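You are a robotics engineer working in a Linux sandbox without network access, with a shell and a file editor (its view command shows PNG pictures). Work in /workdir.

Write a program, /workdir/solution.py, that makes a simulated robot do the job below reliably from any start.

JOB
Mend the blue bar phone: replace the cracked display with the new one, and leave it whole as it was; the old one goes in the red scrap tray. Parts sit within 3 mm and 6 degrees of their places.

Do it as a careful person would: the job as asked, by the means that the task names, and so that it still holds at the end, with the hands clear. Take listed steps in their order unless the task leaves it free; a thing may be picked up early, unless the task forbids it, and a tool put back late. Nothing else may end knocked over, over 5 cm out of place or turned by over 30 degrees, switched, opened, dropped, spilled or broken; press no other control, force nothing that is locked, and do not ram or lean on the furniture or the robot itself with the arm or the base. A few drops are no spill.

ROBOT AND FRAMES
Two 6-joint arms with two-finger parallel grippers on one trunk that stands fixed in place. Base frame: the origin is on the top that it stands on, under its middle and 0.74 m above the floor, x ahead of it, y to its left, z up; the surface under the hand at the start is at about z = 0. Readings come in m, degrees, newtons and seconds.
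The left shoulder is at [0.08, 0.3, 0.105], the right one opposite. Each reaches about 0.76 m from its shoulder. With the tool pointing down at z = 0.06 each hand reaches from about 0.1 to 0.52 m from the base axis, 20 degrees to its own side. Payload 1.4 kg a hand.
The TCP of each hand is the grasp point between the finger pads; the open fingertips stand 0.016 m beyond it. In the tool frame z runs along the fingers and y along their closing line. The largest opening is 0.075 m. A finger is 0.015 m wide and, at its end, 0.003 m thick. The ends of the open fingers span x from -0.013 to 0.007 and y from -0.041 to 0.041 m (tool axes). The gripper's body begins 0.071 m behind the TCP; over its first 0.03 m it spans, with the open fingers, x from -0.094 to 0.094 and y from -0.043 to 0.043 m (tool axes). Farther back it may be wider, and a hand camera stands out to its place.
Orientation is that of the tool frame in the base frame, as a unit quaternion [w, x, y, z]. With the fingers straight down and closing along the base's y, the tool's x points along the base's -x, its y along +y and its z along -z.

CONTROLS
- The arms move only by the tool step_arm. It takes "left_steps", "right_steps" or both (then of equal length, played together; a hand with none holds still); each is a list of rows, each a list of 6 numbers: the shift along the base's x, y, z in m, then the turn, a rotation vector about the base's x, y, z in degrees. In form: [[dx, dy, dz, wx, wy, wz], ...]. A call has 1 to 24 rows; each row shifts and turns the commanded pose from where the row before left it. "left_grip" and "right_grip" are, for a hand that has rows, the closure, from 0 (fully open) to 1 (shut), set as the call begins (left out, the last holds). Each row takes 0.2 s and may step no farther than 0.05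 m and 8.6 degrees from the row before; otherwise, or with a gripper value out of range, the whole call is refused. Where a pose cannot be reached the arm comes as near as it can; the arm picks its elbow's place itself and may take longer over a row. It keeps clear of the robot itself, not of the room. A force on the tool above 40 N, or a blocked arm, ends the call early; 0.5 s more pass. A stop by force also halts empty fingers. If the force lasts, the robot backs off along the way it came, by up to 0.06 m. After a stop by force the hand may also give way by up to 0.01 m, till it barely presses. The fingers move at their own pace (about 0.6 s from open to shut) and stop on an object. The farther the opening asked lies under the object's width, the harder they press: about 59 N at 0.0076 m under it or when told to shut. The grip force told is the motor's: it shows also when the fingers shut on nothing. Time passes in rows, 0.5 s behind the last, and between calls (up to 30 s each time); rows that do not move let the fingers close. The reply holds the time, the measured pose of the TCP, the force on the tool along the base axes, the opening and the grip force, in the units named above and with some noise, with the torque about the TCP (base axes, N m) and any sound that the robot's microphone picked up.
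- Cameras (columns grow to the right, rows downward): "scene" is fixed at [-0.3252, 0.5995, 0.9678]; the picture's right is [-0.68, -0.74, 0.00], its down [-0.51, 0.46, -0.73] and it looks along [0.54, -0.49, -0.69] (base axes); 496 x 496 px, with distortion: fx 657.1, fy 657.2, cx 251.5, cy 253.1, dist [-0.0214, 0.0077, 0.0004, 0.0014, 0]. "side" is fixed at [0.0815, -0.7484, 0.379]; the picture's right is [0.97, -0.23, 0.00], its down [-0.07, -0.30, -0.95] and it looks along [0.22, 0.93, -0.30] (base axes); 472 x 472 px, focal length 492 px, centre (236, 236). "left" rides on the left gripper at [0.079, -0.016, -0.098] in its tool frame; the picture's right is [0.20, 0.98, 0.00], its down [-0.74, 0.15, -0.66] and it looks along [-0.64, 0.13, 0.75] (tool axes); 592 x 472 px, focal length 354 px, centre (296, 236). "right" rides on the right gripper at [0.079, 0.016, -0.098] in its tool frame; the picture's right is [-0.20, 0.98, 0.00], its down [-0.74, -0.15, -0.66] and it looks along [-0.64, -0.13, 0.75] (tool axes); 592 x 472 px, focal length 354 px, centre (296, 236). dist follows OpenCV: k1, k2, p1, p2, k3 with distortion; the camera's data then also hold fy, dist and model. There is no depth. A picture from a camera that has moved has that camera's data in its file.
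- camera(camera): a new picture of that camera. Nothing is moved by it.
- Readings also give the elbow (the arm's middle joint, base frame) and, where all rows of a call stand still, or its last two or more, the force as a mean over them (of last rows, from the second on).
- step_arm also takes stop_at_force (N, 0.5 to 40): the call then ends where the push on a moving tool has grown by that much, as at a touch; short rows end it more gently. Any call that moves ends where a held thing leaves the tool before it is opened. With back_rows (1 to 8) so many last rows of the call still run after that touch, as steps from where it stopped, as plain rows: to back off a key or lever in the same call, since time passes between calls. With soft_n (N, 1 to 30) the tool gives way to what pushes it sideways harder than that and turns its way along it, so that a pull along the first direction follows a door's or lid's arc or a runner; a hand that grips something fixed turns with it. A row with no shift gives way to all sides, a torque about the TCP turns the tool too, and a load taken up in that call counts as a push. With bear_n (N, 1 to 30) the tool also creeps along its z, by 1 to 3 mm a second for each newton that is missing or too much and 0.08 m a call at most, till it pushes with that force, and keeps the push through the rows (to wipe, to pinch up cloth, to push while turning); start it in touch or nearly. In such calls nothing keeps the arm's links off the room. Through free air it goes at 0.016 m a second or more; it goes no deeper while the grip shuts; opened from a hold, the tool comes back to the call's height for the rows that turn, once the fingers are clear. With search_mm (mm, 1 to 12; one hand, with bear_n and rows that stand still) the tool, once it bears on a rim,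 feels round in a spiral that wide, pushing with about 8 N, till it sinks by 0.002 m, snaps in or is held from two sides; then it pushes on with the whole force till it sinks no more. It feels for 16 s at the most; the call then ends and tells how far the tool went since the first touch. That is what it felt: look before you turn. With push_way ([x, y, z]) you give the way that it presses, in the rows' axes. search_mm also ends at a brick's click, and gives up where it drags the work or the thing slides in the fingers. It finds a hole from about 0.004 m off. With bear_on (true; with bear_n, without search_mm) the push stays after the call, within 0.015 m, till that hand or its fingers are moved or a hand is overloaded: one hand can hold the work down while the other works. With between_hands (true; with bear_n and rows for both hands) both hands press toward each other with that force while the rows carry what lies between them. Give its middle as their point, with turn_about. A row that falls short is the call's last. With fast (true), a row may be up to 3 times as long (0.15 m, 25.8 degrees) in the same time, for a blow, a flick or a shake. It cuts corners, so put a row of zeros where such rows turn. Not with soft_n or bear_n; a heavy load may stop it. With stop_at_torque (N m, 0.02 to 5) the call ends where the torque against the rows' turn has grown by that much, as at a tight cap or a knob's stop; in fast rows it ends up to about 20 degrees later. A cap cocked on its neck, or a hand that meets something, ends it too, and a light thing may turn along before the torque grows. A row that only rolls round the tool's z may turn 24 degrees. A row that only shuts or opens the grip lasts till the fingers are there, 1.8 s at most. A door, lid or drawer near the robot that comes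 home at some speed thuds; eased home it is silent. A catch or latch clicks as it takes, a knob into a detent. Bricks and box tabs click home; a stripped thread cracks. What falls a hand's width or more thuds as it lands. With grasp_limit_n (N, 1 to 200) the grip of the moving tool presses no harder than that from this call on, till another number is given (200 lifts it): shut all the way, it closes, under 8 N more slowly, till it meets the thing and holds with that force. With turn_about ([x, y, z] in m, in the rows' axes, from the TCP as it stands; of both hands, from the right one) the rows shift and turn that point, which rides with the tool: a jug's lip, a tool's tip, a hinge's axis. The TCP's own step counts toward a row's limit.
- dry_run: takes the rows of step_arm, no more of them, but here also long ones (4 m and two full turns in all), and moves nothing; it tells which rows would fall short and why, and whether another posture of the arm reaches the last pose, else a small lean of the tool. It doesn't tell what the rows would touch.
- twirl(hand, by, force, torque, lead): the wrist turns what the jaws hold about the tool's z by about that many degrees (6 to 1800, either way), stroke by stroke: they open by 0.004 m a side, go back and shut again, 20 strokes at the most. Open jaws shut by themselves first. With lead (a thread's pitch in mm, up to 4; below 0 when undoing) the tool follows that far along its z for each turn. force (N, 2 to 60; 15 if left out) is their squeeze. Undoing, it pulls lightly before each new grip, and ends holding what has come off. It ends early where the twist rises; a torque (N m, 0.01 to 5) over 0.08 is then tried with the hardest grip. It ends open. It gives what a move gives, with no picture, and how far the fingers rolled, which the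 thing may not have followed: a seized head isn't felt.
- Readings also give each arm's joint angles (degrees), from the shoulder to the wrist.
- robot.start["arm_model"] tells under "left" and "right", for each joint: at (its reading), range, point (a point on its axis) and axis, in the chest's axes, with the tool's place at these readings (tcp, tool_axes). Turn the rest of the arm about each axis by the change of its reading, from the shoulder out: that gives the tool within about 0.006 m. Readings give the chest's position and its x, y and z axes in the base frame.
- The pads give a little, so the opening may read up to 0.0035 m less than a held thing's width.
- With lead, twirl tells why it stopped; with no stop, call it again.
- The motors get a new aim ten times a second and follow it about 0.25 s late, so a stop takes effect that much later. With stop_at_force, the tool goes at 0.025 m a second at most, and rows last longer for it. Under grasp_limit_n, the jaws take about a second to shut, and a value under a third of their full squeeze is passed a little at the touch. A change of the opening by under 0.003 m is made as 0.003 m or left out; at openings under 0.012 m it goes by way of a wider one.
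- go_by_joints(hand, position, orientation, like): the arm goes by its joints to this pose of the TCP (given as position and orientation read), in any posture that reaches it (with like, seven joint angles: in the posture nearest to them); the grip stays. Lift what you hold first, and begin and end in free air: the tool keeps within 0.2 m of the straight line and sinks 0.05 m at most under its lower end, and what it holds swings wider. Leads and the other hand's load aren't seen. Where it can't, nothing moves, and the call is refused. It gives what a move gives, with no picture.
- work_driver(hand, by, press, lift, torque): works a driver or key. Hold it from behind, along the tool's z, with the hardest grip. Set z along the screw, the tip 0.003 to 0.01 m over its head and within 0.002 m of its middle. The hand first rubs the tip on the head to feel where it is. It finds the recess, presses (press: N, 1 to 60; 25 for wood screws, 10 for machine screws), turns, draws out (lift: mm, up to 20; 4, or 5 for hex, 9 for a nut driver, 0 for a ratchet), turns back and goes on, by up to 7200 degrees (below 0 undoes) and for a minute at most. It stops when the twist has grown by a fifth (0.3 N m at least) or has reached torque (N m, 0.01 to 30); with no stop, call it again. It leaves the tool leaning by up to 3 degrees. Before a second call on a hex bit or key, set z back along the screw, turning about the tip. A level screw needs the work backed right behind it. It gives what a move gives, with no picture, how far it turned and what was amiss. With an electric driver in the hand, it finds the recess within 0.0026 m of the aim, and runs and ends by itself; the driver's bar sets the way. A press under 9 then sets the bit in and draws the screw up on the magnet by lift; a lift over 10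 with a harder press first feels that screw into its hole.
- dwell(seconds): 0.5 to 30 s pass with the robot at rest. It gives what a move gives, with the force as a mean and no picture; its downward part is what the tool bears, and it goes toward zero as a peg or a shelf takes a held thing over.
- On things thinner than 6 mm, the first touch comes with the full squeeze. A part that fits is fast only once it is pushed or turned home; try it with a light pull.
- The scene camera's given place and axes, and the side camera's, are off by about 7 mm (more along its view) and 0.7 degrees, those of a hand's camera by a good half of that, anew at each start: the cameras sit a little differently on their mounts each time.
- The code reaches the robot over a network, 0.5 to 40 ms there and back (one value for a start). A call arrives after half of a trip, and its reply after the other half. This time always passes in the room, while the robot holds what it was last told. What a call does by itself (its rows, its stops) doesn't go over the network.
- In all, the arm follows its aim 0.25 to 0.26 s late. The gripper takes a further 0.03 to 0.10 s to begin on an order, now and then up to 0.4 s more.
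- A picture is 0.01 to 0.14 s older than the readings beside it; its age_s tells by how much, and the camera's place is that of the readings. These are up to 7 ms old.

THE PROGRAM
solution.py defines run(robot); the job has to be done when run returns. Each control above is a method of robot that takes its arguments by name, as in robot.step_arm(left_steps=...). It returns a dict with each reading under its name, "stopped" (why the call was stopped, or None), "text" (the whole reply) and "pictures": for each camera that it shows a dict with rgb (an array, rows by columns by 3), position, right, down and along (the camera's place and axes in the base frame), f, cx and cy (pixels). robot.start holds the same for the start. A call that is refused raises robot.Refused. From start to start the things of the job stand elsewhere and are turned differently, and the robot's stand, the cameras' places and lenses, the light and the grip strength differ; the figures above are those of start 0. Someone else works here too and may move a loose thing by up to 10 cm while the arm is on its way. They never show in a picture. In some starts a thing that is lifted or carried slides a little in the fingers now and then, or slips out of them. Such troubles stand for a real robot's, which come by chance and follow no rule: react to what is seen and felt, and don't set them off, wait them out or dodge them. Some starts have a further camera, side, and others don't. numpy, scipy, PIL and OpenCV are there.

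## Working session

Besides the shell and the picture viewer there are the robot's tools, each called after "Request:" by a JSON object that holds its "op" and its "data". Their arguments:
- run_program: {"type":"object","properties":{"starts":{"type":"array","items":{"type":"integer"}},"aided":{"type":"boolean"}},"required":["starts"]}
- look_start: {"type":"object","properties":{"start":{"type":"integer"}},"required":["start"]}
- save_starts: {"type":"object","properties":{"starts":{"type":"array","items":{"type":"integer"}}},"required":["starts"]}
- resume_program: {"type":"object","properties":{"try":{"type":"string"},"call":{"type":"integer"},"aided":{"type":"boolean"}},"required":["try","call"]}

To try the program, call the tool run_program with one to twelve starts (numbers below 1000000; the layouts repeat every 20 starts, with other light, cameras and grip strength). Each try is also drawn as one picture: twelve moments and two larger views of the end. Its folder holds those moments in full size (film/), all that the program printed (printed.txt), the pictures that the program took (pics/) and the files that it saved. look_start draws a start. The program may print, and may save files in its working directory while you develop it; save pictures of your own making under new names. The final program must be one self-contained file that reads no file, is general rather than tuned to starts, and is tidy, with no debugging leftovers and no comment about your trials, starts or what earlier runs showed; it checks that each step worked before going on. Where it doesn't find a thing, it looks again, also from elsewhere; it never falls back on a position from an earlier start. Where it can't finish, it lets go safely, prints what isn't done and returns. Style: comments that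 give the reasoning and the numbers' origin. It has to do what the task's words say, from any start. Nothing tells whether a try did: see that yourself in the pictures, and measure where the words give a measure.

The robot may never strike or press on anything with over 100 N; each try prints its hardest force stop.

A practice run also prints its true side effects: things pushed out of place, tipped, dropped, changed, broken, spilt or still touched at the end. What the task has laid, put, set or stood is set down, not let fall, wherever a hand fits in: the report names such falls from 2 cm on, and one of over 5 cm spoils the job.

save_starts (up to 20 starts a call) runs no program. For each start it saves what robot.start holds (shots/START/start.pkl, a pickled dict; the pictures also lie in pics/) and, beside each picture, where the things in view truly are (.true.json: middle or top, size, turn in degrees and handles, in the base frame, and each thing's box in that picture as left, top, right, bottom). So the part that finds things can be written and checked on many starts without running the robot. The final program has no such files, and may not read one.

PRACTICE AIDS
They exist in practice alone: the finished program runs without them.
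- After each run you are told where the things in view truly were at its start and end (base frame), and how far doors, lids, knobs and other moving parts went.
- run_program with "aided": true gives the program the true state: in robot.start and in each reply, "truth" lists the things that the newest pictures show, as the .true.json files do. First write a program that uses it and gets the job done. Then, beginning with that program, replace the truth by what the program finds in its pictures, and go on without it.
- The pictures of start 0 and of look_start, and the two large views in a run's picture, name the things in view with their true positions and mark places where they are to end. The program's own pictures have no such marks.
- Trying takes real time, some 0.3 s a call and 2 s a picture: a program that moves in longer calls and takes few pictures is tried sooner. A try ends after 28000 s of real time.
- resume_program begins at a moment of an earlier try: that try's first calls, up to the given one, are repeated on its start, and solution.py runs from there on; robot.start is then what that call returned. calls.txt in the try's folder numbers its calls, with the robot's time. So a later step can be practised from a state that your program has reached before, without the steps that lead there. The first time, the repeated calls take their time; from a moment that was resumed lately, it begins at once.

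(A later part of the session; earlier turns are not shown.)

```bash
cd /workdir/dev; cat src/c_vision.py src/d_arm.py
```

```text
# ---------------------------------------------------------------- pictures

FEW = 20                    # fewer edge points than this could match anything


def camera_pose(data):
    T = pose(*np.multiply(data['position'], 1000))
    T[:3, :3] = Rotation.from_matrix(np.transpose([data['right'], data['down'], data['along']])).as_matrix()
    return T


class Picture:
    """A picture with the pose of its camera. Edge sets are arrays of rows (point, tangent, contrast)."""

    def __init__(self, data, camera, arm=None):
        self.camera, self.arm = camera, arm
        self.doubt = np.repeat([5, 2.5] if arm else [7, .7], 3)     # how far off the camera's pose may be
        self.rgb = cv2.GaussianBlur(data['rgb'].astype(np.float32), (0, 0), .7)
        self.focal = np.array([data['f'], data.get('fy', data['f'])])
        self.centre = np.array([data['cx'], data['cy']])
        self.mask = np.zeros(self.rgb.shape[:2], np.uint8)

    def project(self, points):
        P = apply(inv(self.camera), points)
        return P[..., :2] / np.maximum(P[..., 2:], 1) * self.focal + self.centre

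    def sample(self, pixels):
        return cv2.remap(self.rgb, pixels.astype(np.float32), None, cv2.INTER_CUBIC, borderMode=cv2.BORDER_REPLICATE)

    def shows(self, pixels):
        inside = ((pixels > 3) & (pixels < np.subtract(self.mask.shape[::-1], 4))).all(-1)
        index = np.where(inside[..., None], pixels, 0).round().astype(int)
        return inside & (self.mask[index[..., 1], index[..., 0]] == 0)

    def visible(self, rows, T, screens):
        """Those rows whose points, given in the frame of T, are in the picture and behind no screen (model, pose)."""
        rows = rows[self.shows(self.project(apply(T, rows[:, :3])))]
        for model, X in screens:
            rows = rows[~model.hides(apply(inv(X) @ T, rows[:, :3]), apply(inv(X), self.camera[:3, 3]))]
        return rows

    def bears_out(self, model, T, screens):
        """Whether the patches of a model at T look as they should, as far as they are in view."""
        patches = [(self.visible(points, T, [*screens, (model, T)]), test) for points, test in model.patches]
        return all(len(points) < FEW or test(self.sample(self.project(apply(T, points))[None])[0])
                   for points, test in patches)

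    def in_view(self, parts, T, screens):
        """The edges of parts (model, pose on T) that this picture should show, in the frame of T."""
        eye, edges = self.camera[:3, 3], []
        for model, local in parts:
            facing = (unit(apply(inv(T @ local), eye) - model.points) * model.normals).sum(1)
            keep = (facing - model.side) * model.side >= 0
            edges.append(np.c_[apply(local, model.points), model.tangents @ local[:3, :3].T, model.contrast][keep])
        return self.visible(np.concatenate(edges), T, screens)

    def trace(self, edges, T, reach):
        """Look across each edge, reach pixels to both sides, for the best step of the expected contrast.

        Returns where it lies, the direction across it, and a weight that is 0 where there is none.
        """
        pixels = self.project(apply(T, edges[:, :3]))
        along = unit(self.project(apply(T, edges[:, :3] + .1 * edges[:, 3:6])) - pixels)
        across = np.c_[-along[:, 1], along[:, 0]]
        s = np.arange(-reach - 1.5, reach + 1.6, .5)
        lines = pixels[:, None] + s[:, None] * across[:, None]
        profile = sum(self.sample(lines + k * along[:, None]) for k in (-1, 0, 1)) / 3
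        step, mean, s = profile[:, :-4] - profile[:, 4:], (profile[:, :-4] + profile[:, 4:]) / 2, s[3:-3]
        # Steps count relative to the brightness (kept off zero), so that light and colour cast do not matter.
        level, contrast = mean.mean(2) + 25, edges[:, None, 6:]
        size = np.where(contrast.any(2), (step / (mean + 15) * contrast).sum(2) * level, norm(step, axis=2) / 3 ** .5)
        before, here, after, strength = size[:, :-2], size[:, 1:-1], size[:, 2:], (size / level)[:, 1:-1]
        peak = (here >= before) & (here > after) & (strength > .035)        # above the grain
        merit = peak * np.sqrt(np.clip(strength, 0, .3)) * np.exp(-(s / reach) ** 2)
        best = np.arange(len(edges)), merit.argmax(1)
        a, b, c = before[best], here[best], after[best]
        shift = s[best[1]] + .5 * np.clip((a - c) / (2 * (a - 2 * b + c) - 1e-9), -.5, .5)
        return pixels + shift[:, None] * across, across, peak[best] * np.clip(strength[best] / .15, 0, 1)

    def fit(self, edges, prior, spread, start=None, reaches=(7, 5, 4, 3, 2.5, 2, 2), least=0):
        """Move a pose until its edges lie on those of the picture; spread is the covariance of the prior pose.

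        Returns the pose and the share of the edges (or of least, if they are fewer) that were found within a pixel.
        """
        T, firmness = prior if start is None else start, inv(spread)
        if len(edges) < FEW:
            return T, 0.
        for reach in reaches:
            found, across, weight = self.trace(edges, T, reach)
            for _ in range(3):
                C = inv(self.camera) @ T
                P = apply(C, edges[:, :3])
                miss = ((self.project(apply(T, edges[:, :3])) - found) * across).sum(1)
                slope = across * self.focal / P[:, 2:]
                slope = np.c_[slope, -(slope * P[:, :2]).sum(1) / P[:, 2]] @ C[:3, :3]
                J = np.c_[slope, np.radians(np.cross(edges[:, :3], slope))]
                # Wrong matches fade out, ever more strictly as the reach shrinks.
                w = weight / (1 + (miss / (.22 * reach)) ** 2) ** 2 / (.3 * reach) ** 2
                T = T @ twist(-np.linalg.solve(J.T * w @ J + firmness, J.T * w @ miss + firmness @ offset(T, prior)))
        return T, np.sum((weight > 0) & (abs(miss) < 1)) / max(len(edges), least)

    def from_above(self, middle, cells, cell):
        """The level plane through middle, seen from above: the points, where they lie in the picture, and the
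        change of the logarithmic colours from cell to cell along x and y."""
        points = grid(middle, cells, cell)
        pixels = self.project(points)
        colours = cv2.GaussianBlur(np.log(np.maximum(self.sample(pixels), 0) + 20), (0, 0), .6)
        return points, pixels, np.gradient(colours, axis=(0, 1))

    def likely_poses(self, edges, tint, T, radius, span):
        """The poses, shifted level from T by up to radius and turned by up to span degrees, at which the edges best
        match the picture: their directions are correlated with those in the view from above, at each turn."""
        if len(edges) < FEW:
            return []
        cell, half = 1.5, norm(edges[:, :2], axis=1).max()
        middle = np.r_[T[:2, 3], np.median(apply(T, edges[:, :3])[:, 2])]
        cells = fft.next_fast_len(int(2 * (radius + half) / cell))
        points, pixels, (dx, dy) = self.from_above(middle, cells, cell)
        # Doubling the angle makes both senses of an edge alike; dividing by the strength makes faint ones count.
        tensor = np.dstack([(dx * dy).mean(2) * 2, (dx * dx - dy * dy).mean(2), (dx * dx + dy * dy).mean(2)])
        tensor = cv2.GaussianBlur(tensor, (0, 0), 1)
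        field = -(tensor[..., 1] + 1j * tensor[..., 0]) / (tensor[..., 2] + .03 ** 2) * self.shows(pixels)
        if tint:
            field *= cv2.dilate(tint(self.sample(pixels)).astype(np.uint8), np.ones((5, 5)))
        spectrum, eye = fft.fft2(field.astype(np.complex64)), self.camera[:3, 3]
        best, turns = np.zeros((cells, cells), np.float32), np.zeros((cells, cells))
        for yaw in np.linspace(-span, span, 1 + 2 * round(np.radians(span) * half / 4)):    # 4 mm at the corners
            X, template = plus(T, [0, 0, 0, 0, 0, yaw]), np.zeros((cells, cells), np.complex64)
            rays = apply(X, edges[:, :3]) - eye
            places = eye + rays * (middle[2] - eye[2]) / rays[:, 2:] - middle       # where they appear on the plane
            index = (places[:, :2] / cell).round().astype(int) % cells
            np.add.at(template, tuple(index.T), (edges[:, 3:6] @ X[:3, :3].T @ [1, 1j, 0]) ** 2)
            match = fft.ifft2(spectrum * fft.fft2(template).conj()).real / len(edges)
            turns[match > best] = yaw
            best = np.maximum(best, match)
        peaks = best == cv2.dilate(best, np.ones((15, 15) if radius > 60 else (3, 3)))
        best *= peaks & (norm(points - middle, axis=2) < radius)
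        order = np.unravel_index(np.argsort(-best, axis=None)[:4], best.shape)
        return [plus(T, [*points[i, j] - middle, 0, 0, turns[i, j]]) for i, j in zip(*order) if best[i, j] > .1]


# ---------------------------------------------------------------- the arms

DOWN = pose(pitch=180)      # fingers down, closing along y, the camera behind them and looking ahead
TIP = 16                    # the fingertips stand this far beyond the TCP
WIDE = 75                   # the largest opening
# The outline of a finger as its camera sees it: tool frame, y counted outward from the gripping face.
FINGER = np.array([[5, 7.63, -10.56], [5.6, 2.47, 15.98], [4.58, 0, 16.09], [-5.55, 0, 15.93], [-23.92, 0, -4.1]])
FINGER_SOLID = np.linspace(*([(x, y, z) for x in (back, 5.6) for y in (0, thickness)]
                             for back, thickness, z in ((-5.6, 3, 16), (-24, 6.4, -4))), 5).reshape(-1, 3)
FINGER_ROOT = np.array([[-50, 0, -45], [-20, 30, -70], [12, 60, -50], [12, 42, -42]])
BODY = np.array([(x, y, -71) for x in np.linspace(-94, 94, 11) for y in (-43, 0, 43)]
                + [(115, y, -98) for y in (-35, 0, 35)])        # the gripper's underside, and its camera
BODY_ROW = 420              # from this row of a hand's picture on, the gripper's body is in the way


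class Arm:
    """One arm with its hand and camera. `pose` is where the tool truly is, as far as the pictures have shown."""

    def __init__(self, robot, side):
        self.robot, self.side, self.sign = robot, side, 1 if side == 'left' else -1
        self.take(robot.start)
        self.command = self.read.copy()
        self.error = np.zeros(6)                            # the true pose less the reading
        self.mount, self.calibrated = inv(self.read) @ camera_pose(robot.start['pictures'][side]), False
        self.load, self.sounds = 0, ''                      # the width of what is held; what has been heard
        model, chest = robot.start['arm_model'][side], np.multiply(robot.start['chest position'], 1000)
        real = np.any(model['axis'], axis=1)                # the list of seven has one joint that is not there
        self.axes, self.pivots = unit(np.array(model['axis'])[real]), np.array(model['point'])[real] * 1000 + chest
        self.angles, self.ranges = np.array(model['at'])[real], np.array(model['range'])[real]
        self.tool = pose(*(np.multiply(model['tcp'], 1000) + chest))
        self.tool[:3, :3] = np.transpose(model['tool_axes'])
        self.foot = pose(*self.pivots[0][:2])

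    @property
    def pose(self):
        return plus(self.read, self.error)

    @property
    def lag(self):
        """How far the tool has stayed above its command."""
        return self.read[2, 3] - self.command[2, 3]

    @property
    def strayed(self):
        """How far the tool is from its command."""
        return norm(self.read[:3, 3] - self.command[:3, 3])

    @property
    def emptied(self):
        """Whether the fingers have lost what they held."""
        return self.width < self.load - 3

    def take(self, reply):
        self.read = pose(*np.multiply(reply[self.side + '_position'], 1000))
        self.read[:3, :3] = Rotation.from_quat(np.roll(reply[self.side + '_orientation'], -1)).as_matrix()
        self.force = np.array(reply[self.side + '_contact_force'])
        self.width, self.squeeze = reply[self.side + '_grip_width'] * 1000, reply[self.side + '_grip_force']

    def heading(self, T):
        """The bearing of a tool pose from the arm's foot, and how far the wrist is rolled from that bearing."""
        out = bearing(T[:3, 3] - self.foot[:3, 3])
        return out, wrap(bearing(T[:3, 1]) - 90 - out)

    def slack(self, T):
        """Degrees that the joints have left to their limits at this tool pose; below 0 if it is out of reach."""
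        T = plus(T, -self.error)
        out, roll = self.heading(T)
        q = np.array([-self.sign * out, 20, 90, 70, 90, self.sign * roll])      # elbow up; the arms are mirror images
        for _ in range(12):
            X, axes, pivots = np.eye(4), [], []
            for axis, pivot, angle in zip(self.axes, self.pivots, q - self.angles):
                axes.append(X[:3, :3] @ axis)
                pivots.append(apply(X, pivot))
                turn = twist(np.r_[0, 0, 0, axis * angle])
                turn[:3, 3] = pivot - apply(turn, pivot)
                X = X @ turn
            X = X @ self.tool
            miss = minus(T, X)
            if abs(miss).max() < .3:
                return min((q - self.ranges[:, 0]).min(), (self.ranges[:, 1] - q).min())
            J = np.c_[np.radians(np.cross(axes, X[:3, 3] - pivots)), axes]
            q = q + np.clip(np.linalg.solve(J @ J.T + 1e-3 * np.eye(6), J @ miss), -25, 25)
        return -1

    def strain(self, T):
        """A cost for holding the tool so: a wrist rolled far, and an arm stretched or folded, are less sure."""
        return (self.heading(T)[1] / 90) ** 2 + ((apart(T, self.foot) - 280) / 150) ** 2

    def drawn_in(self, T, distance):
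        return pose(*unit(self.foot[:2, 3] - T[:2, 3]) * distance) @ T

    def eased(self, T):
        """This pose, or if it is out of reach the nearest one toward the foot that is not."""
        return next((X for X in (self.drawn_in(T, d) for d in range(0, 120, 10)) if self.slack(X) > 1), T)

    def rows(self, poses):
        """The steps from the command through these poses in the robot's units, and the command after them."""
        rows, command = [], self.command
        for T in poses:
            row = minus(T, command).round(1)                # as the robot rounds it, so the command stays known
            command = plus(command, row)
            rows.append((row / [1000, 1000, 1000, 1, 1, 1]).tolist())
        return {self.side + '_steps': rows}, command

    def play(self, poses, **options):
        """Lead the command through these poses, 0.2 s each. False if the arm could not reach one of them."""
        reached = True
        while len(poses):
            rows, self.command = self.rows(poses[:24])
            reply, poses = self.robot.step_arm(**rows, **options), poses[24:]
            self.take(reply)
            self.sounds += ' '.join(line for line in reply['text'].splitlines() if line.startswith('heard'))
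            if reply['stopped'] or 'short by' in reply['text']:
                self.command, reached, poses = self.read.copy(), False, []      # the robot goes on from where it is
            if reply['stopped'] or self.emptied:
                raise Mishap(f"the {self.side} arm: {reply['stopped'] or 'the fingers are empty'}")
        return reached

    def line(self, A, B, pace):
        """Poses from A to B, at most pace mm and 8 degrees apart, over which the wrist rolls evenly."""
        (out, roll), (end_out, end_roll) = self.heading(A), self.heading(B)
        rest = minus(plus(B, [0, 0, 0, 0, 0, out + roll - end_out - end_roll]), A)
        turning = abs(end_roll - roll) + norm(rest[3:]) + .42 * norm(rest[:2])      # degrees a mm, close to the foot
        count = int(max(norm(rest[:3]) / pace, turning / 8)) + 1
        poses = [(t, plus(A, rest * t)) for t in np.arange(1, count + 1) / count]
        return [plus(T, [0, 0, 0, 0, 0, self.heading(T)[0] - out + t * (end_roll - roll)]) for t, T in poses]

    def move(self, *stops, pace=25):
        """Go through these tool poses. False if one of them is out of reach."""
        poses = [self.command]
        for T in stops:
            poses += self.line(poses[-1], plus(T, -self.error), pace)
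        return self.play(poses[1:] + poses[-1:])

    def lift(self, rise, pace):
        """Move the command up or down, wherever the arm itself has got to."""
        return self.move(pose(z=rise) @ plus(self.command, self.error), pace=pace)

    def nudge(self, T, sink=None):
        """Add to the command what the tool still lacks to be at T; with sink, go down by that whatever T's height."""
        miss = np.clip(minus(T, self.pose), -3, 3)
        if sink:
            miss[2] = -sink
        if not self.play([plus(self.command, miss)]):
            raise Mishap(f'the {self.side} arm is at the end of its reach')

    def settle(self, T, aside, above):
        """Friction leaves the tool up to 2.5 mm from its command; nudges take up that slack without overshooting.
        Three times that much means that the tool is blocked."""
        for _ in range(8):
            if (abs(minus(T, self.pose)) > [aside, aside, above, .8, .8, .6]).any() and self.strayed < 7.5:
                self.nudge(T)

    def relax(self):
        """Bring the command to where the tool is, so that it neither presses nor creeps on."""
        self.move(self.pose, pace=8)

    def ease_off(self):
        """Take all but a little of the pressure off what is held, so that the arm does not jump when it lets go."""
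        self.move(pose(z=-1) @ self.pose, pace=4)

    def touch_down(self, T, step):
        """Go straight down toward T in steps, until the tool stays behind by more than friction explains."""
        stalls = 0
        while stalls < 2 and self.lag < 12:
            if self.pose[2, 3] < T[2, 3] - 15:
                raise Mishap('nothing was touched')
            height = self.read[2, 3]
            self.nudge(T, step)
            stalls = stalls + 1 if self.lag > 3 and height - self.read[2, 3] < step / 3 else 0

    def grip(self, opening, force=200):
        self.load = 0
        self.play([self.command] * 5, grasp_limit_n=force, **{self.side + '_grip': 1 - min(opening / WIDE, 1)})

    def fingers(self, shape, opening=None):
        return [(shape + [0, (opening or self.width) / 2, 0]) * [1, side, 1] for side in (1, -1)]

    def photo(self):
        """A new picture of the hand's camera, with the gripper masked out."""
        picture = Picture(self.robot.camera(camera=self.side)['pictures'][self.side], self.pose @ self.mount, self)
        for finger in self.fingers(np.r_[FINGER, FINGER_ROOT]):
            cv2.fillPoly(picture.mask, [picture.project(apply(self.pose, finger)).round().astype(np.int32)], 1)
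        picture.mask[BODY_ROW:] = 1
        picture.mask = cv2.dilate(picture.mask, np.ones((7, 7), np.uint8))
        return picture

    def calibrate(self, pictures):
        """Find where the camera truly sits on the hand from the outline of the fingers, and correct the pictures.

        In the mean of pictures from several places the background is blurred and the fingers are not.
        """
        lens = self.robot.start['pictures'][self.side]
        mean = Picture(dict(lens, rgb=np.mean([picture.rgb for picture in pictures], 0)), self.mount)
        edges = np.array([(*point, *unit(b - a) * side, *DARK)
                          for side, finger in zip((1, -1), self.fingers(FINGER)) for a, b in zip(finger, finger[1:])
                          for point in np.linspace(a, b, int(norm(b - a) / 1.5) + 2)[1:-1]])
        spread = np.diag([4, 4, 5, .2, .2, .2]) ** 2        # a turn of the camera looks just like a shift
        shifts = itertools.product(range(-9, 10, 3), range(-9, 10, 3), range(-12, 13, 6))
        seen, score = max((mean.fit(edges, pose(), spread, pose(*self.mount[:3, :3] @ shift)) for shift in shifts),
                          key=lambda fit: fit[1])
        if score > .8:                                      # a fit to only one finger scores under 0.7
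            correction = inv(self.mount) @ inv(seen) @ self.mount
            self.mount, self.calibrated = self.mount @ correction, True
            for picture in pictures:
                picture.camera = picture.camera @ correction
```

```bash
cd /workdir/dev; cat src/e_bench.py
```

```text
# ---------------------------------------------------------------- where the things are

SURE, LIKELY = .95, .65                     # shares of a thing's edges that have to be found

# Hand poses (x, y, z, yaw, pitch; mirrored for the right hand) from which the cameras cover all that the arms reach.
# They keep close to the robot, because nothing is known yet of what stands farther out.
TOURS = [[(190, 400, 145, 100, 0), (210, 380, 205, 45, -20), (240, 220, 175, 30, -10), (240, 120, 175, -10, -10),
          (240, 160, 205, -75, -20), (210, 130, 145, -135, 0), (210, 300, 145, -75, -10)],
         [(210, 380, 175, 60, -10), (240, 380, 205, 30, -20), (240, 300, 175, 60, -20), (180, 160, 145, 0, 0),
          (240, 220, 205, -45, -20), (240, 100, 205, -75, -20), (240, 300, 145, -75, -10)]]
PARKED = (190, 400, 145, 35, 0)
LANE = 215                  # at this x the gripper, which spans 103 mm all round, is clear of trunk and leaflets
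ELBOW_ROOM = 195            # nearer to its own foot, a low hand meets the arm with its camera (by dry_run)
CRUISE = 90                 # an empty hand travels with its fingertips well above all that lies on the table
ROBOT = [(disc(0, 0, 104), 0, 88), (disc(0, 0, 44), 88, 999)] + [(disc(60, y, 90), 0, 150) for y in (-300, 300)]
MAP = np.array([250, 50, 0]), 300, 3        # middle, cells and cell size of the map of the table

Sighting = namedtuple('Sighting', 'score seen true freedom picture')


class Thing:
    """Something on the bench. It rides on its base: the table, another thing, or the arm that holds it."""

    def __init__(self, name, model, turns=(0,)):
        self.name, self.model, self.turns = name, model, turns      # turns at which it could be mistaken
        self.base, self.local, self.freedom, self.lost = None, pose(), LEVEL, True

    @property
    def pose(self):
        return self.base.pose @ self.local if self.base else self.local

    @property
    def stack(self):
        """This thing, the one that it rides on, and so on."""
        return [self] + getattr(self.base, 'stack', [])

    @property
    def anchor(self):
        """What to look for in order to know where this thing is: the lowest one that it is seated on."""
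        return self.base.anchor if self.freedom is FIXED and self.base.base else self

    @property
    def fallen(self):
        """Whether it lies where nobody has put it."""
        return self.freedom is ASKEW and not self.base.base

    def put(self, base, T, freedom):
        self.base, self.local, self.freedom, self.lost = base, inv(base.pose) @ T, freedom, False


class Part(Thing):
    """A part of the phone.

    home, seat: what it belongs on, and its pose there; hover: from this height over the seat it may meet something;
    fit: how far aside and above the seat its corners may seem to be when it is in; snaps: whether it is pressed home;
    pinch: the point between the fingertips when it is held; force: of that grip;
    wall: x and width of the side wall beside its window, by which it can be taken as well.
    """

    def __init__(self, name, model, turns, home, seat, hover, fit, snaps, pinch, force, wall=None):
        super().__init__(name, model, turns)
        self.home, self.seat, self.hover, self.fit, self.snaps = home, seat, hover, np.array(fit), snaps
        self.pinch, self.force, self.best_pinch, self.wall = np.array(pinch, float), force, pinch[2], wall
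        self.misses = 0                                     # tries to take it that have failed in a row
        self.jolted = 0                                     # 1 after a fall, and less each time that it is put right

    @property
    def target(self):
        return self.home.pose @ self.seat

    def misfit(self, T):
        """How far aside, and how far above or below, its corners at T are from their places in the seat."""
        corners = np.array([(x, y, 0) for x in (-.5, .5) for y in (-.5, .5)]) * [*self.model.box[2:4], 0]
        miss = abs(apply(inv(self.target) @ T, corners) - corners)
        return np.array([miss[:, :2].max(), miss[:, 2].max()])

    def seated_at(self, T):
        """Once let go it may slide against its rim, which with the error of a picture makes up to 1.3 mm; but a
        piece that a fall has thrown onto the rim may seem only 0.8 mm off. A snap is surer than a picture."""
        play = 2 * self.fit if self.snaps else [1.3 - .55 * self.jolted, self.fit[1] + 1]
        return (self.misfit(T) < play).all()

    def retry(self, rise):
        """After a miss, aim the next grip a little higher or lower, but not ever farther."""
        self.pinch[2] = np.clip(self.pinch[2] + rise, self.best_pinch - 1, self.best_pinch + 1)

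    def footprint(self, margin):
        """Points that fill its underside and a margin round it."""
        x, y, length, width, radius = self.model.box
        return patch((x, y, length + 2 * margin, width + 2 * margin, radius + margin), 0, 3)

    def by_wall(self, grasp):
        return self.wall and abs(grasp[1, 3]) > 15

    def width(self, grasp):
        """Its width between the fingers, with the tool at the pose grasp in its own frame."""
        return self.wall[1] if self.by_wall(grasp) else self.model.box[2 + int(abs(grasp[1, 1]) > .7)]


class Bench:
    """The arms and the things, and how the things are found."""

    def __init__(self, robot):
        self.robot, self.arms = robot, [Arm(robot, 'right'), Arm(robot, 'left')]
        self.out = set(self.arms)                           # the arms that are not parked
        self.table, self.phone, self.tray = Thing('table', None), Thing('phone', HOLDER, (0, 180)), Thing('tray', TRAY)
        self.table.lost = False
        # The fingertips have to stay above the rims of the seats, and above the housing under frame and cover. The
        # frame is held at its centre of mass, where the closing fingers jolt its loose pieces the least.
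        self.old, self.new = (Part(name, model, (0, 90, 180, 270), self.phone, pose(24, 0, 16.3), 2, (.9, 1.8), False,
                                   (0, 0, 3), 22)
                              for name, model in (('cracked display', CRACKED), ('new display', WHOLE)))
        self.frame = Part('frame', FRAME, (0, 180), self.phone, pose(z=16.3), 6, (2, 3.5), True, (-8, 0, 2.3), 45,
                          (22, 7.8))
        self.cover = Part('cover', COVER, (0, 180), self.phone, pose(z=16.1), 7, (2, 3.5), True, (0, 0, 4.5), 45,
                          (-18, 8.4))
        self.pieces = [Part(name, model, (0,), self.frame, pose(x, 0, 6.5), 1.5, (.55, 2.5), False, (0, 0, 2.5), 15)
                       for name, model, x in (('keypad', KEYPAD, -36), ('call key strip', CALL_KEYS, -6),
                                              ('earpiece', EARPIECE, 52.1))]
        self.parts = [self.old, self.new, self.frame, self.cover, *self.pieces]
        self.things = [self.phone, self.tray, *self.parts]
        for part in self.parts:
            if part is not self.new:
                part.put(part.home, part.target, FIXED)
        self.views = []                                     # from where things have been looked for
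        # Until a picture shows it bare, the table counts as cluttered.
        self.clutter, self.evidence = np.full((2, MAP[1], MAP[1]), 1e-3)

    @property
    def held(self):
        return next((part for part in self.parts if part.base in self.arms), None)

    def others(self, thing):
        """The models and poses of the things whose places are known, but for this one and what rides on it."""
        return [(other.model, other.pose) for other in self.things
                if thing not in other.stack and not any(below.lost for below in other.stack)]

    def gap(self, points, thing=None):
        """How near these points come, sideways, to the robot and to the things but this one."""
        gaps = []
        for solids, T in [(ROBOT, pose())] + [(model.solids, T) for model, T in self.others(thing)]:
            local = apply(inv(T), points)
            gaps += [outside_solid(solid, local)[local[:, 2] < solid[2]].min(initial=99) for solid in solids]
        return min(gaps)

    def ground(self, points, thing):
        """How high the table or the things but this one come up under each of these points."""
        heights = [np.zeros(len(points))]
        for model, T in self.others(thing):
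            local = apply(inv(T), points)
            heights += [(points[:, 2] - local[:, 2] + solid[2]) * (outside_solid(solid, local) < 0)
                        for solid in model.solids]
        return np.max(heights, axis=0)

    def headroom(self, points, thing):
        return min(points[:, 2] - self.ground(points, thing))

    def resting(self, part, T):
        """How a part lies if it is let down at T: on the plane that is lowest at its middle and cuts into nothing."""
        points = part.footprint(-1)
        ground = self.ground(apply(levelled(T), points), part)
        along, across, height = linprog([0, 0, 1], -points - [0, 0, 1], -ground, bounds=(None, None)).x
        return at_height(levelled(T), height) @ twist(np.degrees(np.arctan([0, 0, 0, across, -along, 0])))

    # ------------------------------------------------------------ seeing

    def edges(self, picture, thing, T, doubtful=True, alone=False):
        """The edges that the picture should show of a thing at T and of the parts on it: with or without those that
        are not known to be in their seats, and among the other things or alone."""
        parts, screens = [], [] if alone else self.others(thing)
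        for rider in (other for other in self.things if thing in other.stack):
            local = inv(thing.pose) @ rider.pose
            screens.append((rider.model, T @ local))
            if doubtful or all(link.freedom is FIXED for link in rider.stack[:rider.stack.index(thing)]):
                parts.append((rider.model, local))
        return picture.in_view(parts, T, screens)

    def sighting(self, picture, thing, guess, freedom, start=None):
        """Fit a thing to a picture from a guess at its pose.

        Where it is seen differs from the guess partly because the thing is elsewhere, and partly because the camera
        is. The difference is shared out between them by their covariances, as in a Kalman filter.
        """
        R, lever = guess[:3, :3].T, guess[:3, 3] - picture.camera[:3, 3]
        J = np.block([[R, R @ np.radians(np.cross(np.eye(3), lever)).T], [0 * R, R]])
        own = np.diag(thing.model.leeway(freedom) ** 2)
        spread = own + (freedom is not HELD) * (J * picture.doubt ** 2) @ J.T
        start = guess if start is None else start
        least = min(len(thing.model.points) / (5 if thing.model.tint else 3.5), 150)    # a glimpse proves nothing
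        seen, score = picture.fit(self.edges(picture, thing, start), guess, spread, start, least=least)
        if score > .4:                                      # other edges may be in view from where the fit has got to
            edges = self.edges(picture, thing, seen, False)
            if thing.fallen:                                # it lies on top, so half of what others hide counts as missed
                least = max(least, (len(edges) + len(self.edges(picture, thing, seen, False, True))) / 2)
            seen, score = picture.fit(edges, guess, spread, seen, (4, 3, 2, 2), least)
            score *= picture.bears_out(thing.model, seen, self.others(thing))
        step = offset(seen, guess)
        pull = np.linalg.solve(spread, step)
        if thing.freedom is ASKEW and thing.turns[1:] and abs(offset(seen, thing.pose)[5]) > 90:
            score -= .1                                     # a short fall hardly turns a thing round
        return Sighting(score - max(0, step @ pull - 6) / 200, seen, guess @ twist(own @ pull), freedom, picture)

    def anywhere(self, picture, thing, middle, radius):
        """Sightings of what looks like a thing, turned any way, within radius of middle. The phone is told by its
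        cover. What has fallen is sought at the heights of tray, holder and phone as well."""
        model, rise = (COVER, self.cover.seat[2, 3]) if thing is self.phone else (thing.model, 0)
        for z, freedom in [(0, LEVEL)] + [(z, ASKEW) for z in (5, 13, 21) if thing.freedom is ASKEW]:
            start = pose(*middle[:2], z + rise, bearing(thing.pose[:3, 0]))
            for T in picture.likely_poses(model.face, model.tint, start, radius, 180 if thing.turns[1:] else 90):
                for X in [at_height(T, z)] + ([self.resting(thing, T)] if z else []):
                    yield max((self.sighting(picture, thing, X @ pose(yaw=turn), freedom) for turn in thing.turns),
                              key=lambda sighting: sighting.score)

    def nearby(self, picture, thing, radius):
        """Sightings of a thing: where it should be, then as far off as the hand may err or a held part slide."""
        T, freedom = thing.pose, thing.freedom
        yield self.sighting(picture, thing, T, freedom)
        edges = self.edges(picture, thing, T)
        depth = min(5, 1.5 * thing.model.leeway(freedom)[2] + picture.doubt[2] * (freedom is not HELD))
        starts = [pose(z=z) @ T for z in (0, -depth, depth)]
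        for guesses in zip(*(picture.likely_poses(edges, thing.model.tint, start, 40, 12) for start in starts)):
            for guess in guesses:
                yield self.sighting(picture, thing, guess, freedom)
        if radius:
            yield from self.anywhere(picture, thing, T[:3, 3], radius)

    def see(self, picture, thing, radius=0):
        """Find a thing in a picture just taken, and correct its pose and the hand's. Returns its score, or 0.

        With a radius it may also have been moved by that much.
        """
        def best_of(sightings, best=None):
            merit = lambda sighting: sighting.score - .05 * (sighting.freedom is ASKEW)
            while not (best and best.score > SURE) and (sighting := next(sightings, None)):
                best = max(best or sighting, sighting, key=merit)
            return best

        first = best_of(self.nearby(picture, thing, radius))
        # A fit can catch on an edge beside the right one; small kicks along and about each axis free it.
        kicks = np.kron([[1], [-1]], np.diag([2, 2, 3, 4, 4, 3]))
        best = best_of((self.sighting(picture, thing, first.true, first.freedom, first.seen @ twist(kick))
                        for kick in kicks), first)
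        if best.score < LIKELY:
            return 0
        if thing.freedom is not FIXED:
            level = at_height(best.true, thing.pose[2, 3] * (thing.freedom is LEVEL))
            thing.put(thing.base, level if best.freedom is LEVEL else best.true, best.freedom)
        correction, arm = thing.pose @ inv(best.seen), picture.arm
        arm.error, picture.camera = minus(correction @ arm.pose, arm.read), correction @ picture.camera
        if thing is self.phone or thing is self.frame:      # these are landmarks for what lies on or beside them
            picture.doubt = picture.doubt / 10
        return best.score

    def note(self, picture):
        """Enter into the map where a picture shows edges on the table; a near view outweighs the far ones."""
        points, pixels, slopes = picture.from_above(*MAP)
        edges = np.clip((norm(slopes, axis=(0, 3)) - .06) / .1, 0, 1)
        weight = picture.shows(pixels) * (300 / norm(points - picture.camera[:3, 3], axis=2)) ** 4 / picture.doubt[0]
        self.clutter += weight * edges
        self.evidence += weight

    # ------------------------------------------------------------ getting about

    def reaches(self, arm, *goals):
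        """Whether the robot itself finds that the tool can get to these poses, which lie close together. An arm that
        has yet to be parked does not count as in the way."""
        stops = self.way(arm, at_height(arm.pose, CRUISE), at_height(goals[0], CRUISE))
        stops = [arm.eased(T) for T in stops[::len(stops) // 12 + 1]] + list(goals)
        verdict = self.robot.dry_run(**arm.rows([plus(T, -arm.error) for T in stops])[0])['text']
        return 'fall short' not in verdict or 'other arm' in verdict and bool(self.out - {arm})

    def travel(self, arm, goal):
        """Go to a tool pose, or with a part in the hand to a place above it, with the other arm parked."""
        for other in self.out - {arm}:
            self.park(other)
        self.out.add(arm)
        self.route(arm, goal)

    def route(self, arm, goal):
        if arm.squeeze > 8 and not self.held:               # a step broke off with the fingers shut, maybe on something
            arm.grip(arm.width + 10)
        for _ in range(3):
            if self.held:
                stops = self.skim(arm, self.held, self.way(arm, arm.pose, goal))
            else:
                stops = self.way(arm, *(at_height(T, max(CRUISE, T[2, 3])) for T in (arm.pose, goal)))
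            stops = [arm.eased(T) for T in stops] + [goal] * (not self.held)
            arm.move(*stops, pace=10 if self.held is self.frame else 25)    # its pieces lie loose
            if arm.strayed > 6:     # more than friction explains: the robot cuts steps by a little without a word
                arm.command = arm.read.copy()
            if norm(minus(arm.pose, stops[-1])) < 10:
                return
            # It has come up against a limit or against itself; toward the middle of its reach it is free again.
            arm.move(pose(z=8) @ arm.drawn_in(arm.pose, np.clip(apart(arm.pose, arm.foot) - 280, -25, 25)))
        raise Mishap(f'the {arm.side} arm fell short')

    @staticmethod
    def way(arm, start, goal):
        """Stops from start to goal. What is tall stands at the back of the table, so the hand draws back before it
        goes sideways or turns."""
        def in_lane(T, x):
            x = max(x, arm.foot[0, 3] + np.sqrt(max(0, ELBOW_ROOM ** 2 - (T[1, 3] - arm.foot[1, 3]) ** 2)))
            X = pose(x - T[0, 3]) @ T
            return plus(X, [0, 0, 0, 0, 0, arm.heading(X)[0] - arm.heading(T)[0]])      # with the wrist as it was

        turn = abs(sum(arm.heading(start)) - sum(arm.heading(goal)))
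        if apart(start, goal) < 70 and turn < 35:
            return [start, goal]
        far = abs(start[1, 3] - goal[1, 3]) > 130 or turn > 35
        x = LANE if far else max(LANE, min(start[0, 3], goal[0, 3]))
        first, last = in_lane(start, x), in_lane(goal, x)
        return [start, first, *(in_lane(T, x) for T in arm.line(first, last, 50)), goal]

    def skim(self, arm, part, stops):
        """The same way, but just high enough for the part to pass over everything, so that it comes to no harm
        should it slip. The hand errs by 3 mm where it last took its bearings, and the more the farther it goes."""
        way = stops[:1] + [T for A, B in zip(stops, stops[1:]) for T in arm.line(A, B, 25)]
        points = apply(part.local, part.footprint(20))
        unseen = max(thing.model.top * thing.lost for thing in self.things)     # what is lost may be anywhere
        heights = np.array([T[2, 3] - min(self.headroom(P, part), P[:, 2].min() - unseen) + 6 + apart(T, way[0]) / 35
                            for T in way for P in [apply(T, points)]])
        along = np.cumsum([0] + [apart(A, B) for A, B in zip(way, way[1:])])
        return [at_height(T, max(heights - abs(along - s))) for T, s in zip(way, along)]       # slopes of 1 in 1

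    @staticmethod
    def stance(arm, x, y, z, yaw, pitch):
        return pose(x, arm.sign * y, z, arm.sign * yaw, pitch) @ DOWN

    def park(self, arm):
        self.route(arm, self.stance(arm, *PARKED))
        self.out.discard(arm)

    # ------------------------------------------------------------ searching

    def tour(self, views):
        """Pictures of the whole table, from both hands and from the fixed camera."""
        pictures = []
        for arm in self.arms:
            if arm in self.out:
                self.park(arm)
        for arm in self.arms:
            arm.grip(WIDE)
            arm.error, own = np.zeros(6), []
            self.out.add(arm)
            for view in views:
                arm.move(self.stance(arm, *view))
                own.append(arm.photo())
            if not arm.calibrated:
                arm.calibrate(own)
            self.park(arm)
            pictures += own
        scene = self.robot.camera(camera='scene')['pictures']['scene']
        return pictures + [Picture(scene, camera_pose(scene))]

    def overviews(self, T, steep=False):
        """Arms and tool poses from which to see a place, from different sides, the easiest fresh ones first.

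        A steep view is near, and has the place at the edge of the picture where the camera looks almost straight down.
        """
        options = []
        backs = (-36,) if steep else (40, 80, 120, 160, 200)
        for arm, yaw, back in itertools.product(self.arms, range(-180, 180, 20), backs):
            view = pose(*T[:2, 3], T[2, 3] + 48 if steep else 135, yaw) @ pose(-back) @ DOWN
            beyond = apply(view, BODY)[:, 0].max() - T[0, 3]            # toward the leaflets
            if (steep or view[0, 3] < max(240, T[0, 3] - 140)) and apart(view, arm.foot) > 150:
                cost = beyond / 40 if steep else abs(back - 110) / 60 + sum(apart(view, X) < 70 for X in self.views)
                options.append((cost + arm.strain(view) + .3 * (arm not in self.out), arm, yaw, view))
        used = []
        for _, arm, yaw, view in sorted(options, key=lambda option: option[0]):
            if all(abs(wrap(yaw - other)) > 30 for other in used) and self.gap(apply(view, BODY)) > 20 \
                    and arm.slack(view) > 3 and self.reaches(arm, view):
                used.append(yaw)
                yield arm, view

    def pictures_of(self, T, count, steep=False):
        """Go and take pictures of a place, from up to so many sides."""
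        for arm, view in itertools.islice(self.overviews(T, steep), count):
            self.travel(arm, view)
            if arm.width < WIDE - 3:
                arm.grip(WIDE)
            yield arm.photo()

    def spot(self, picture, thing, radius):
        """Like see, but with the hand's bearings taken first from the landmark near by, if there is one. A fallen
        thing may hide much of that, so both are looked at again once it is known what hides what."""
        for reach in (radius, 0)[:1 + (thing.freedom is ASKEW)]:
            for landmark in (self.phone, self.frame):
                known = landmark.base is self.table and landmark.freedom is not ASKEW and not landmark.lost
                if known and thing not in (landmark, self.phone) and apart(thing.pose, landmark.pose) < 90 \
                        and self.see(picture, landmark):
                    break
            if not (score := self.see(picture, thing, reach)):
                break
            if thing.freedom is ASKEW:
                self.bed(thing, picture.camera[:3, 3])
        return score

    def bed(self, part, eye):
        """Make use of what a part may lie on. A small one lies where the line of sight comes down on something, give
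        or take the rims on the frame, which are 1 mm high. With nothing under it, a part lies level on the table."""
        if part.model.small:
            T = levelled(part.pose) if norm(minus(part.pose, levelled(part.pose))) < 6 else part.pose
            ray, points = (T[:3, 3] - eye) / (eye[2] - T[2, 3]), part.footprint(-1)
            poses = (pose(*ray * drop) @ T for drop in itertools.count(-6, .15))
            part.put(part.base, next(X for X in poses if self.headroom(apply(X, points), part) < .5), ASKEW)
        if self.headroom(apply(at_height(part.pose, 99), part.footprint(2)), part) > 96:
            part.put(self.table, at_height(levelled(part.pose), 0), LEVEL)

    def inspect(self, thing, T, radius, views):
        """Look for a thing near T, from up to so many sides. What has fallen has to be seen plainly, or twice."""
        thing.local, freedom, lacking = T, thing.freedom, .9 if thing.fallen else LIKELY
        for picture in self.pictures_of(T, views):
            self.views += [picture.arm.pose] * thing.fallen
            lacking -= self.spot(picture, thing, radius)
            if lacking <= 0:
                self.note(picture)
                return True
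            thing.freedom = freedom
        thing.lost = True
        return False

    def identify(self, pictures, thing):
        """Take the place on which the most pictures agree, and make sure by a closer look.

        The leaflet shows the parts as well, but it stands upright, so its pictures seem to lie elsewhere in each view.
        """
        found, freedom = [], thing.freedom
        for picture in pictures:
            ahead = picture.camera[:3, 3] + 230 * unit(picture.camera[:3, 2] * [1, 1, 0])
            found += self.anywhere(picture, thing, *((ahead, 250) if picture.arm else (MAP[0], 450)))
        found = [sighting for sighting in found if sighting.score > .5]
        for _ in range(3):
            if not found:
                return
            groups = [[other for other in found if apart(one.true, other.true) < 35] for one in found]
            group = max(groups, key=lambda group: sum((sighting.score - .5) ** 2 for sighting in group))
            found = [sighting for sighting in found if not any(sighting is member for member in group)]
            best = max(group, key=lambda sighting: sighting.score)
            steps = [minus(sighting.true, best.true) for sighting in group]
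            thing.put(self.table, plus(best.true, np.mean([s for s in steps if abs(s[5]) < 20], 0)),
                      FIXED if thing is self.phone else freedom)    # from now on everything is reckoned from the phone
            if self.inspect(thing, thing.pose, 0 if thing is self.phone else 45, 2):
                return
            thing.freedom = freedom

    def search(self, *things):
        """Search the whole table, and if need be again from other places."""
        pictures = []
        for views in TOURS:
            pictures += self.tour(views)
            for thing in things:
                if thing.lost:
                    self.identify(pictures, thing)
            missing = ([thing.name for thing in things if thing.lost]
                       + [arm.side + ' fingers' for arm in self.arms if not arm.calibrated])
            if not missing:
                return pictures
        raise Failure('could not make out the ' + ' or the '.join(missing))
```

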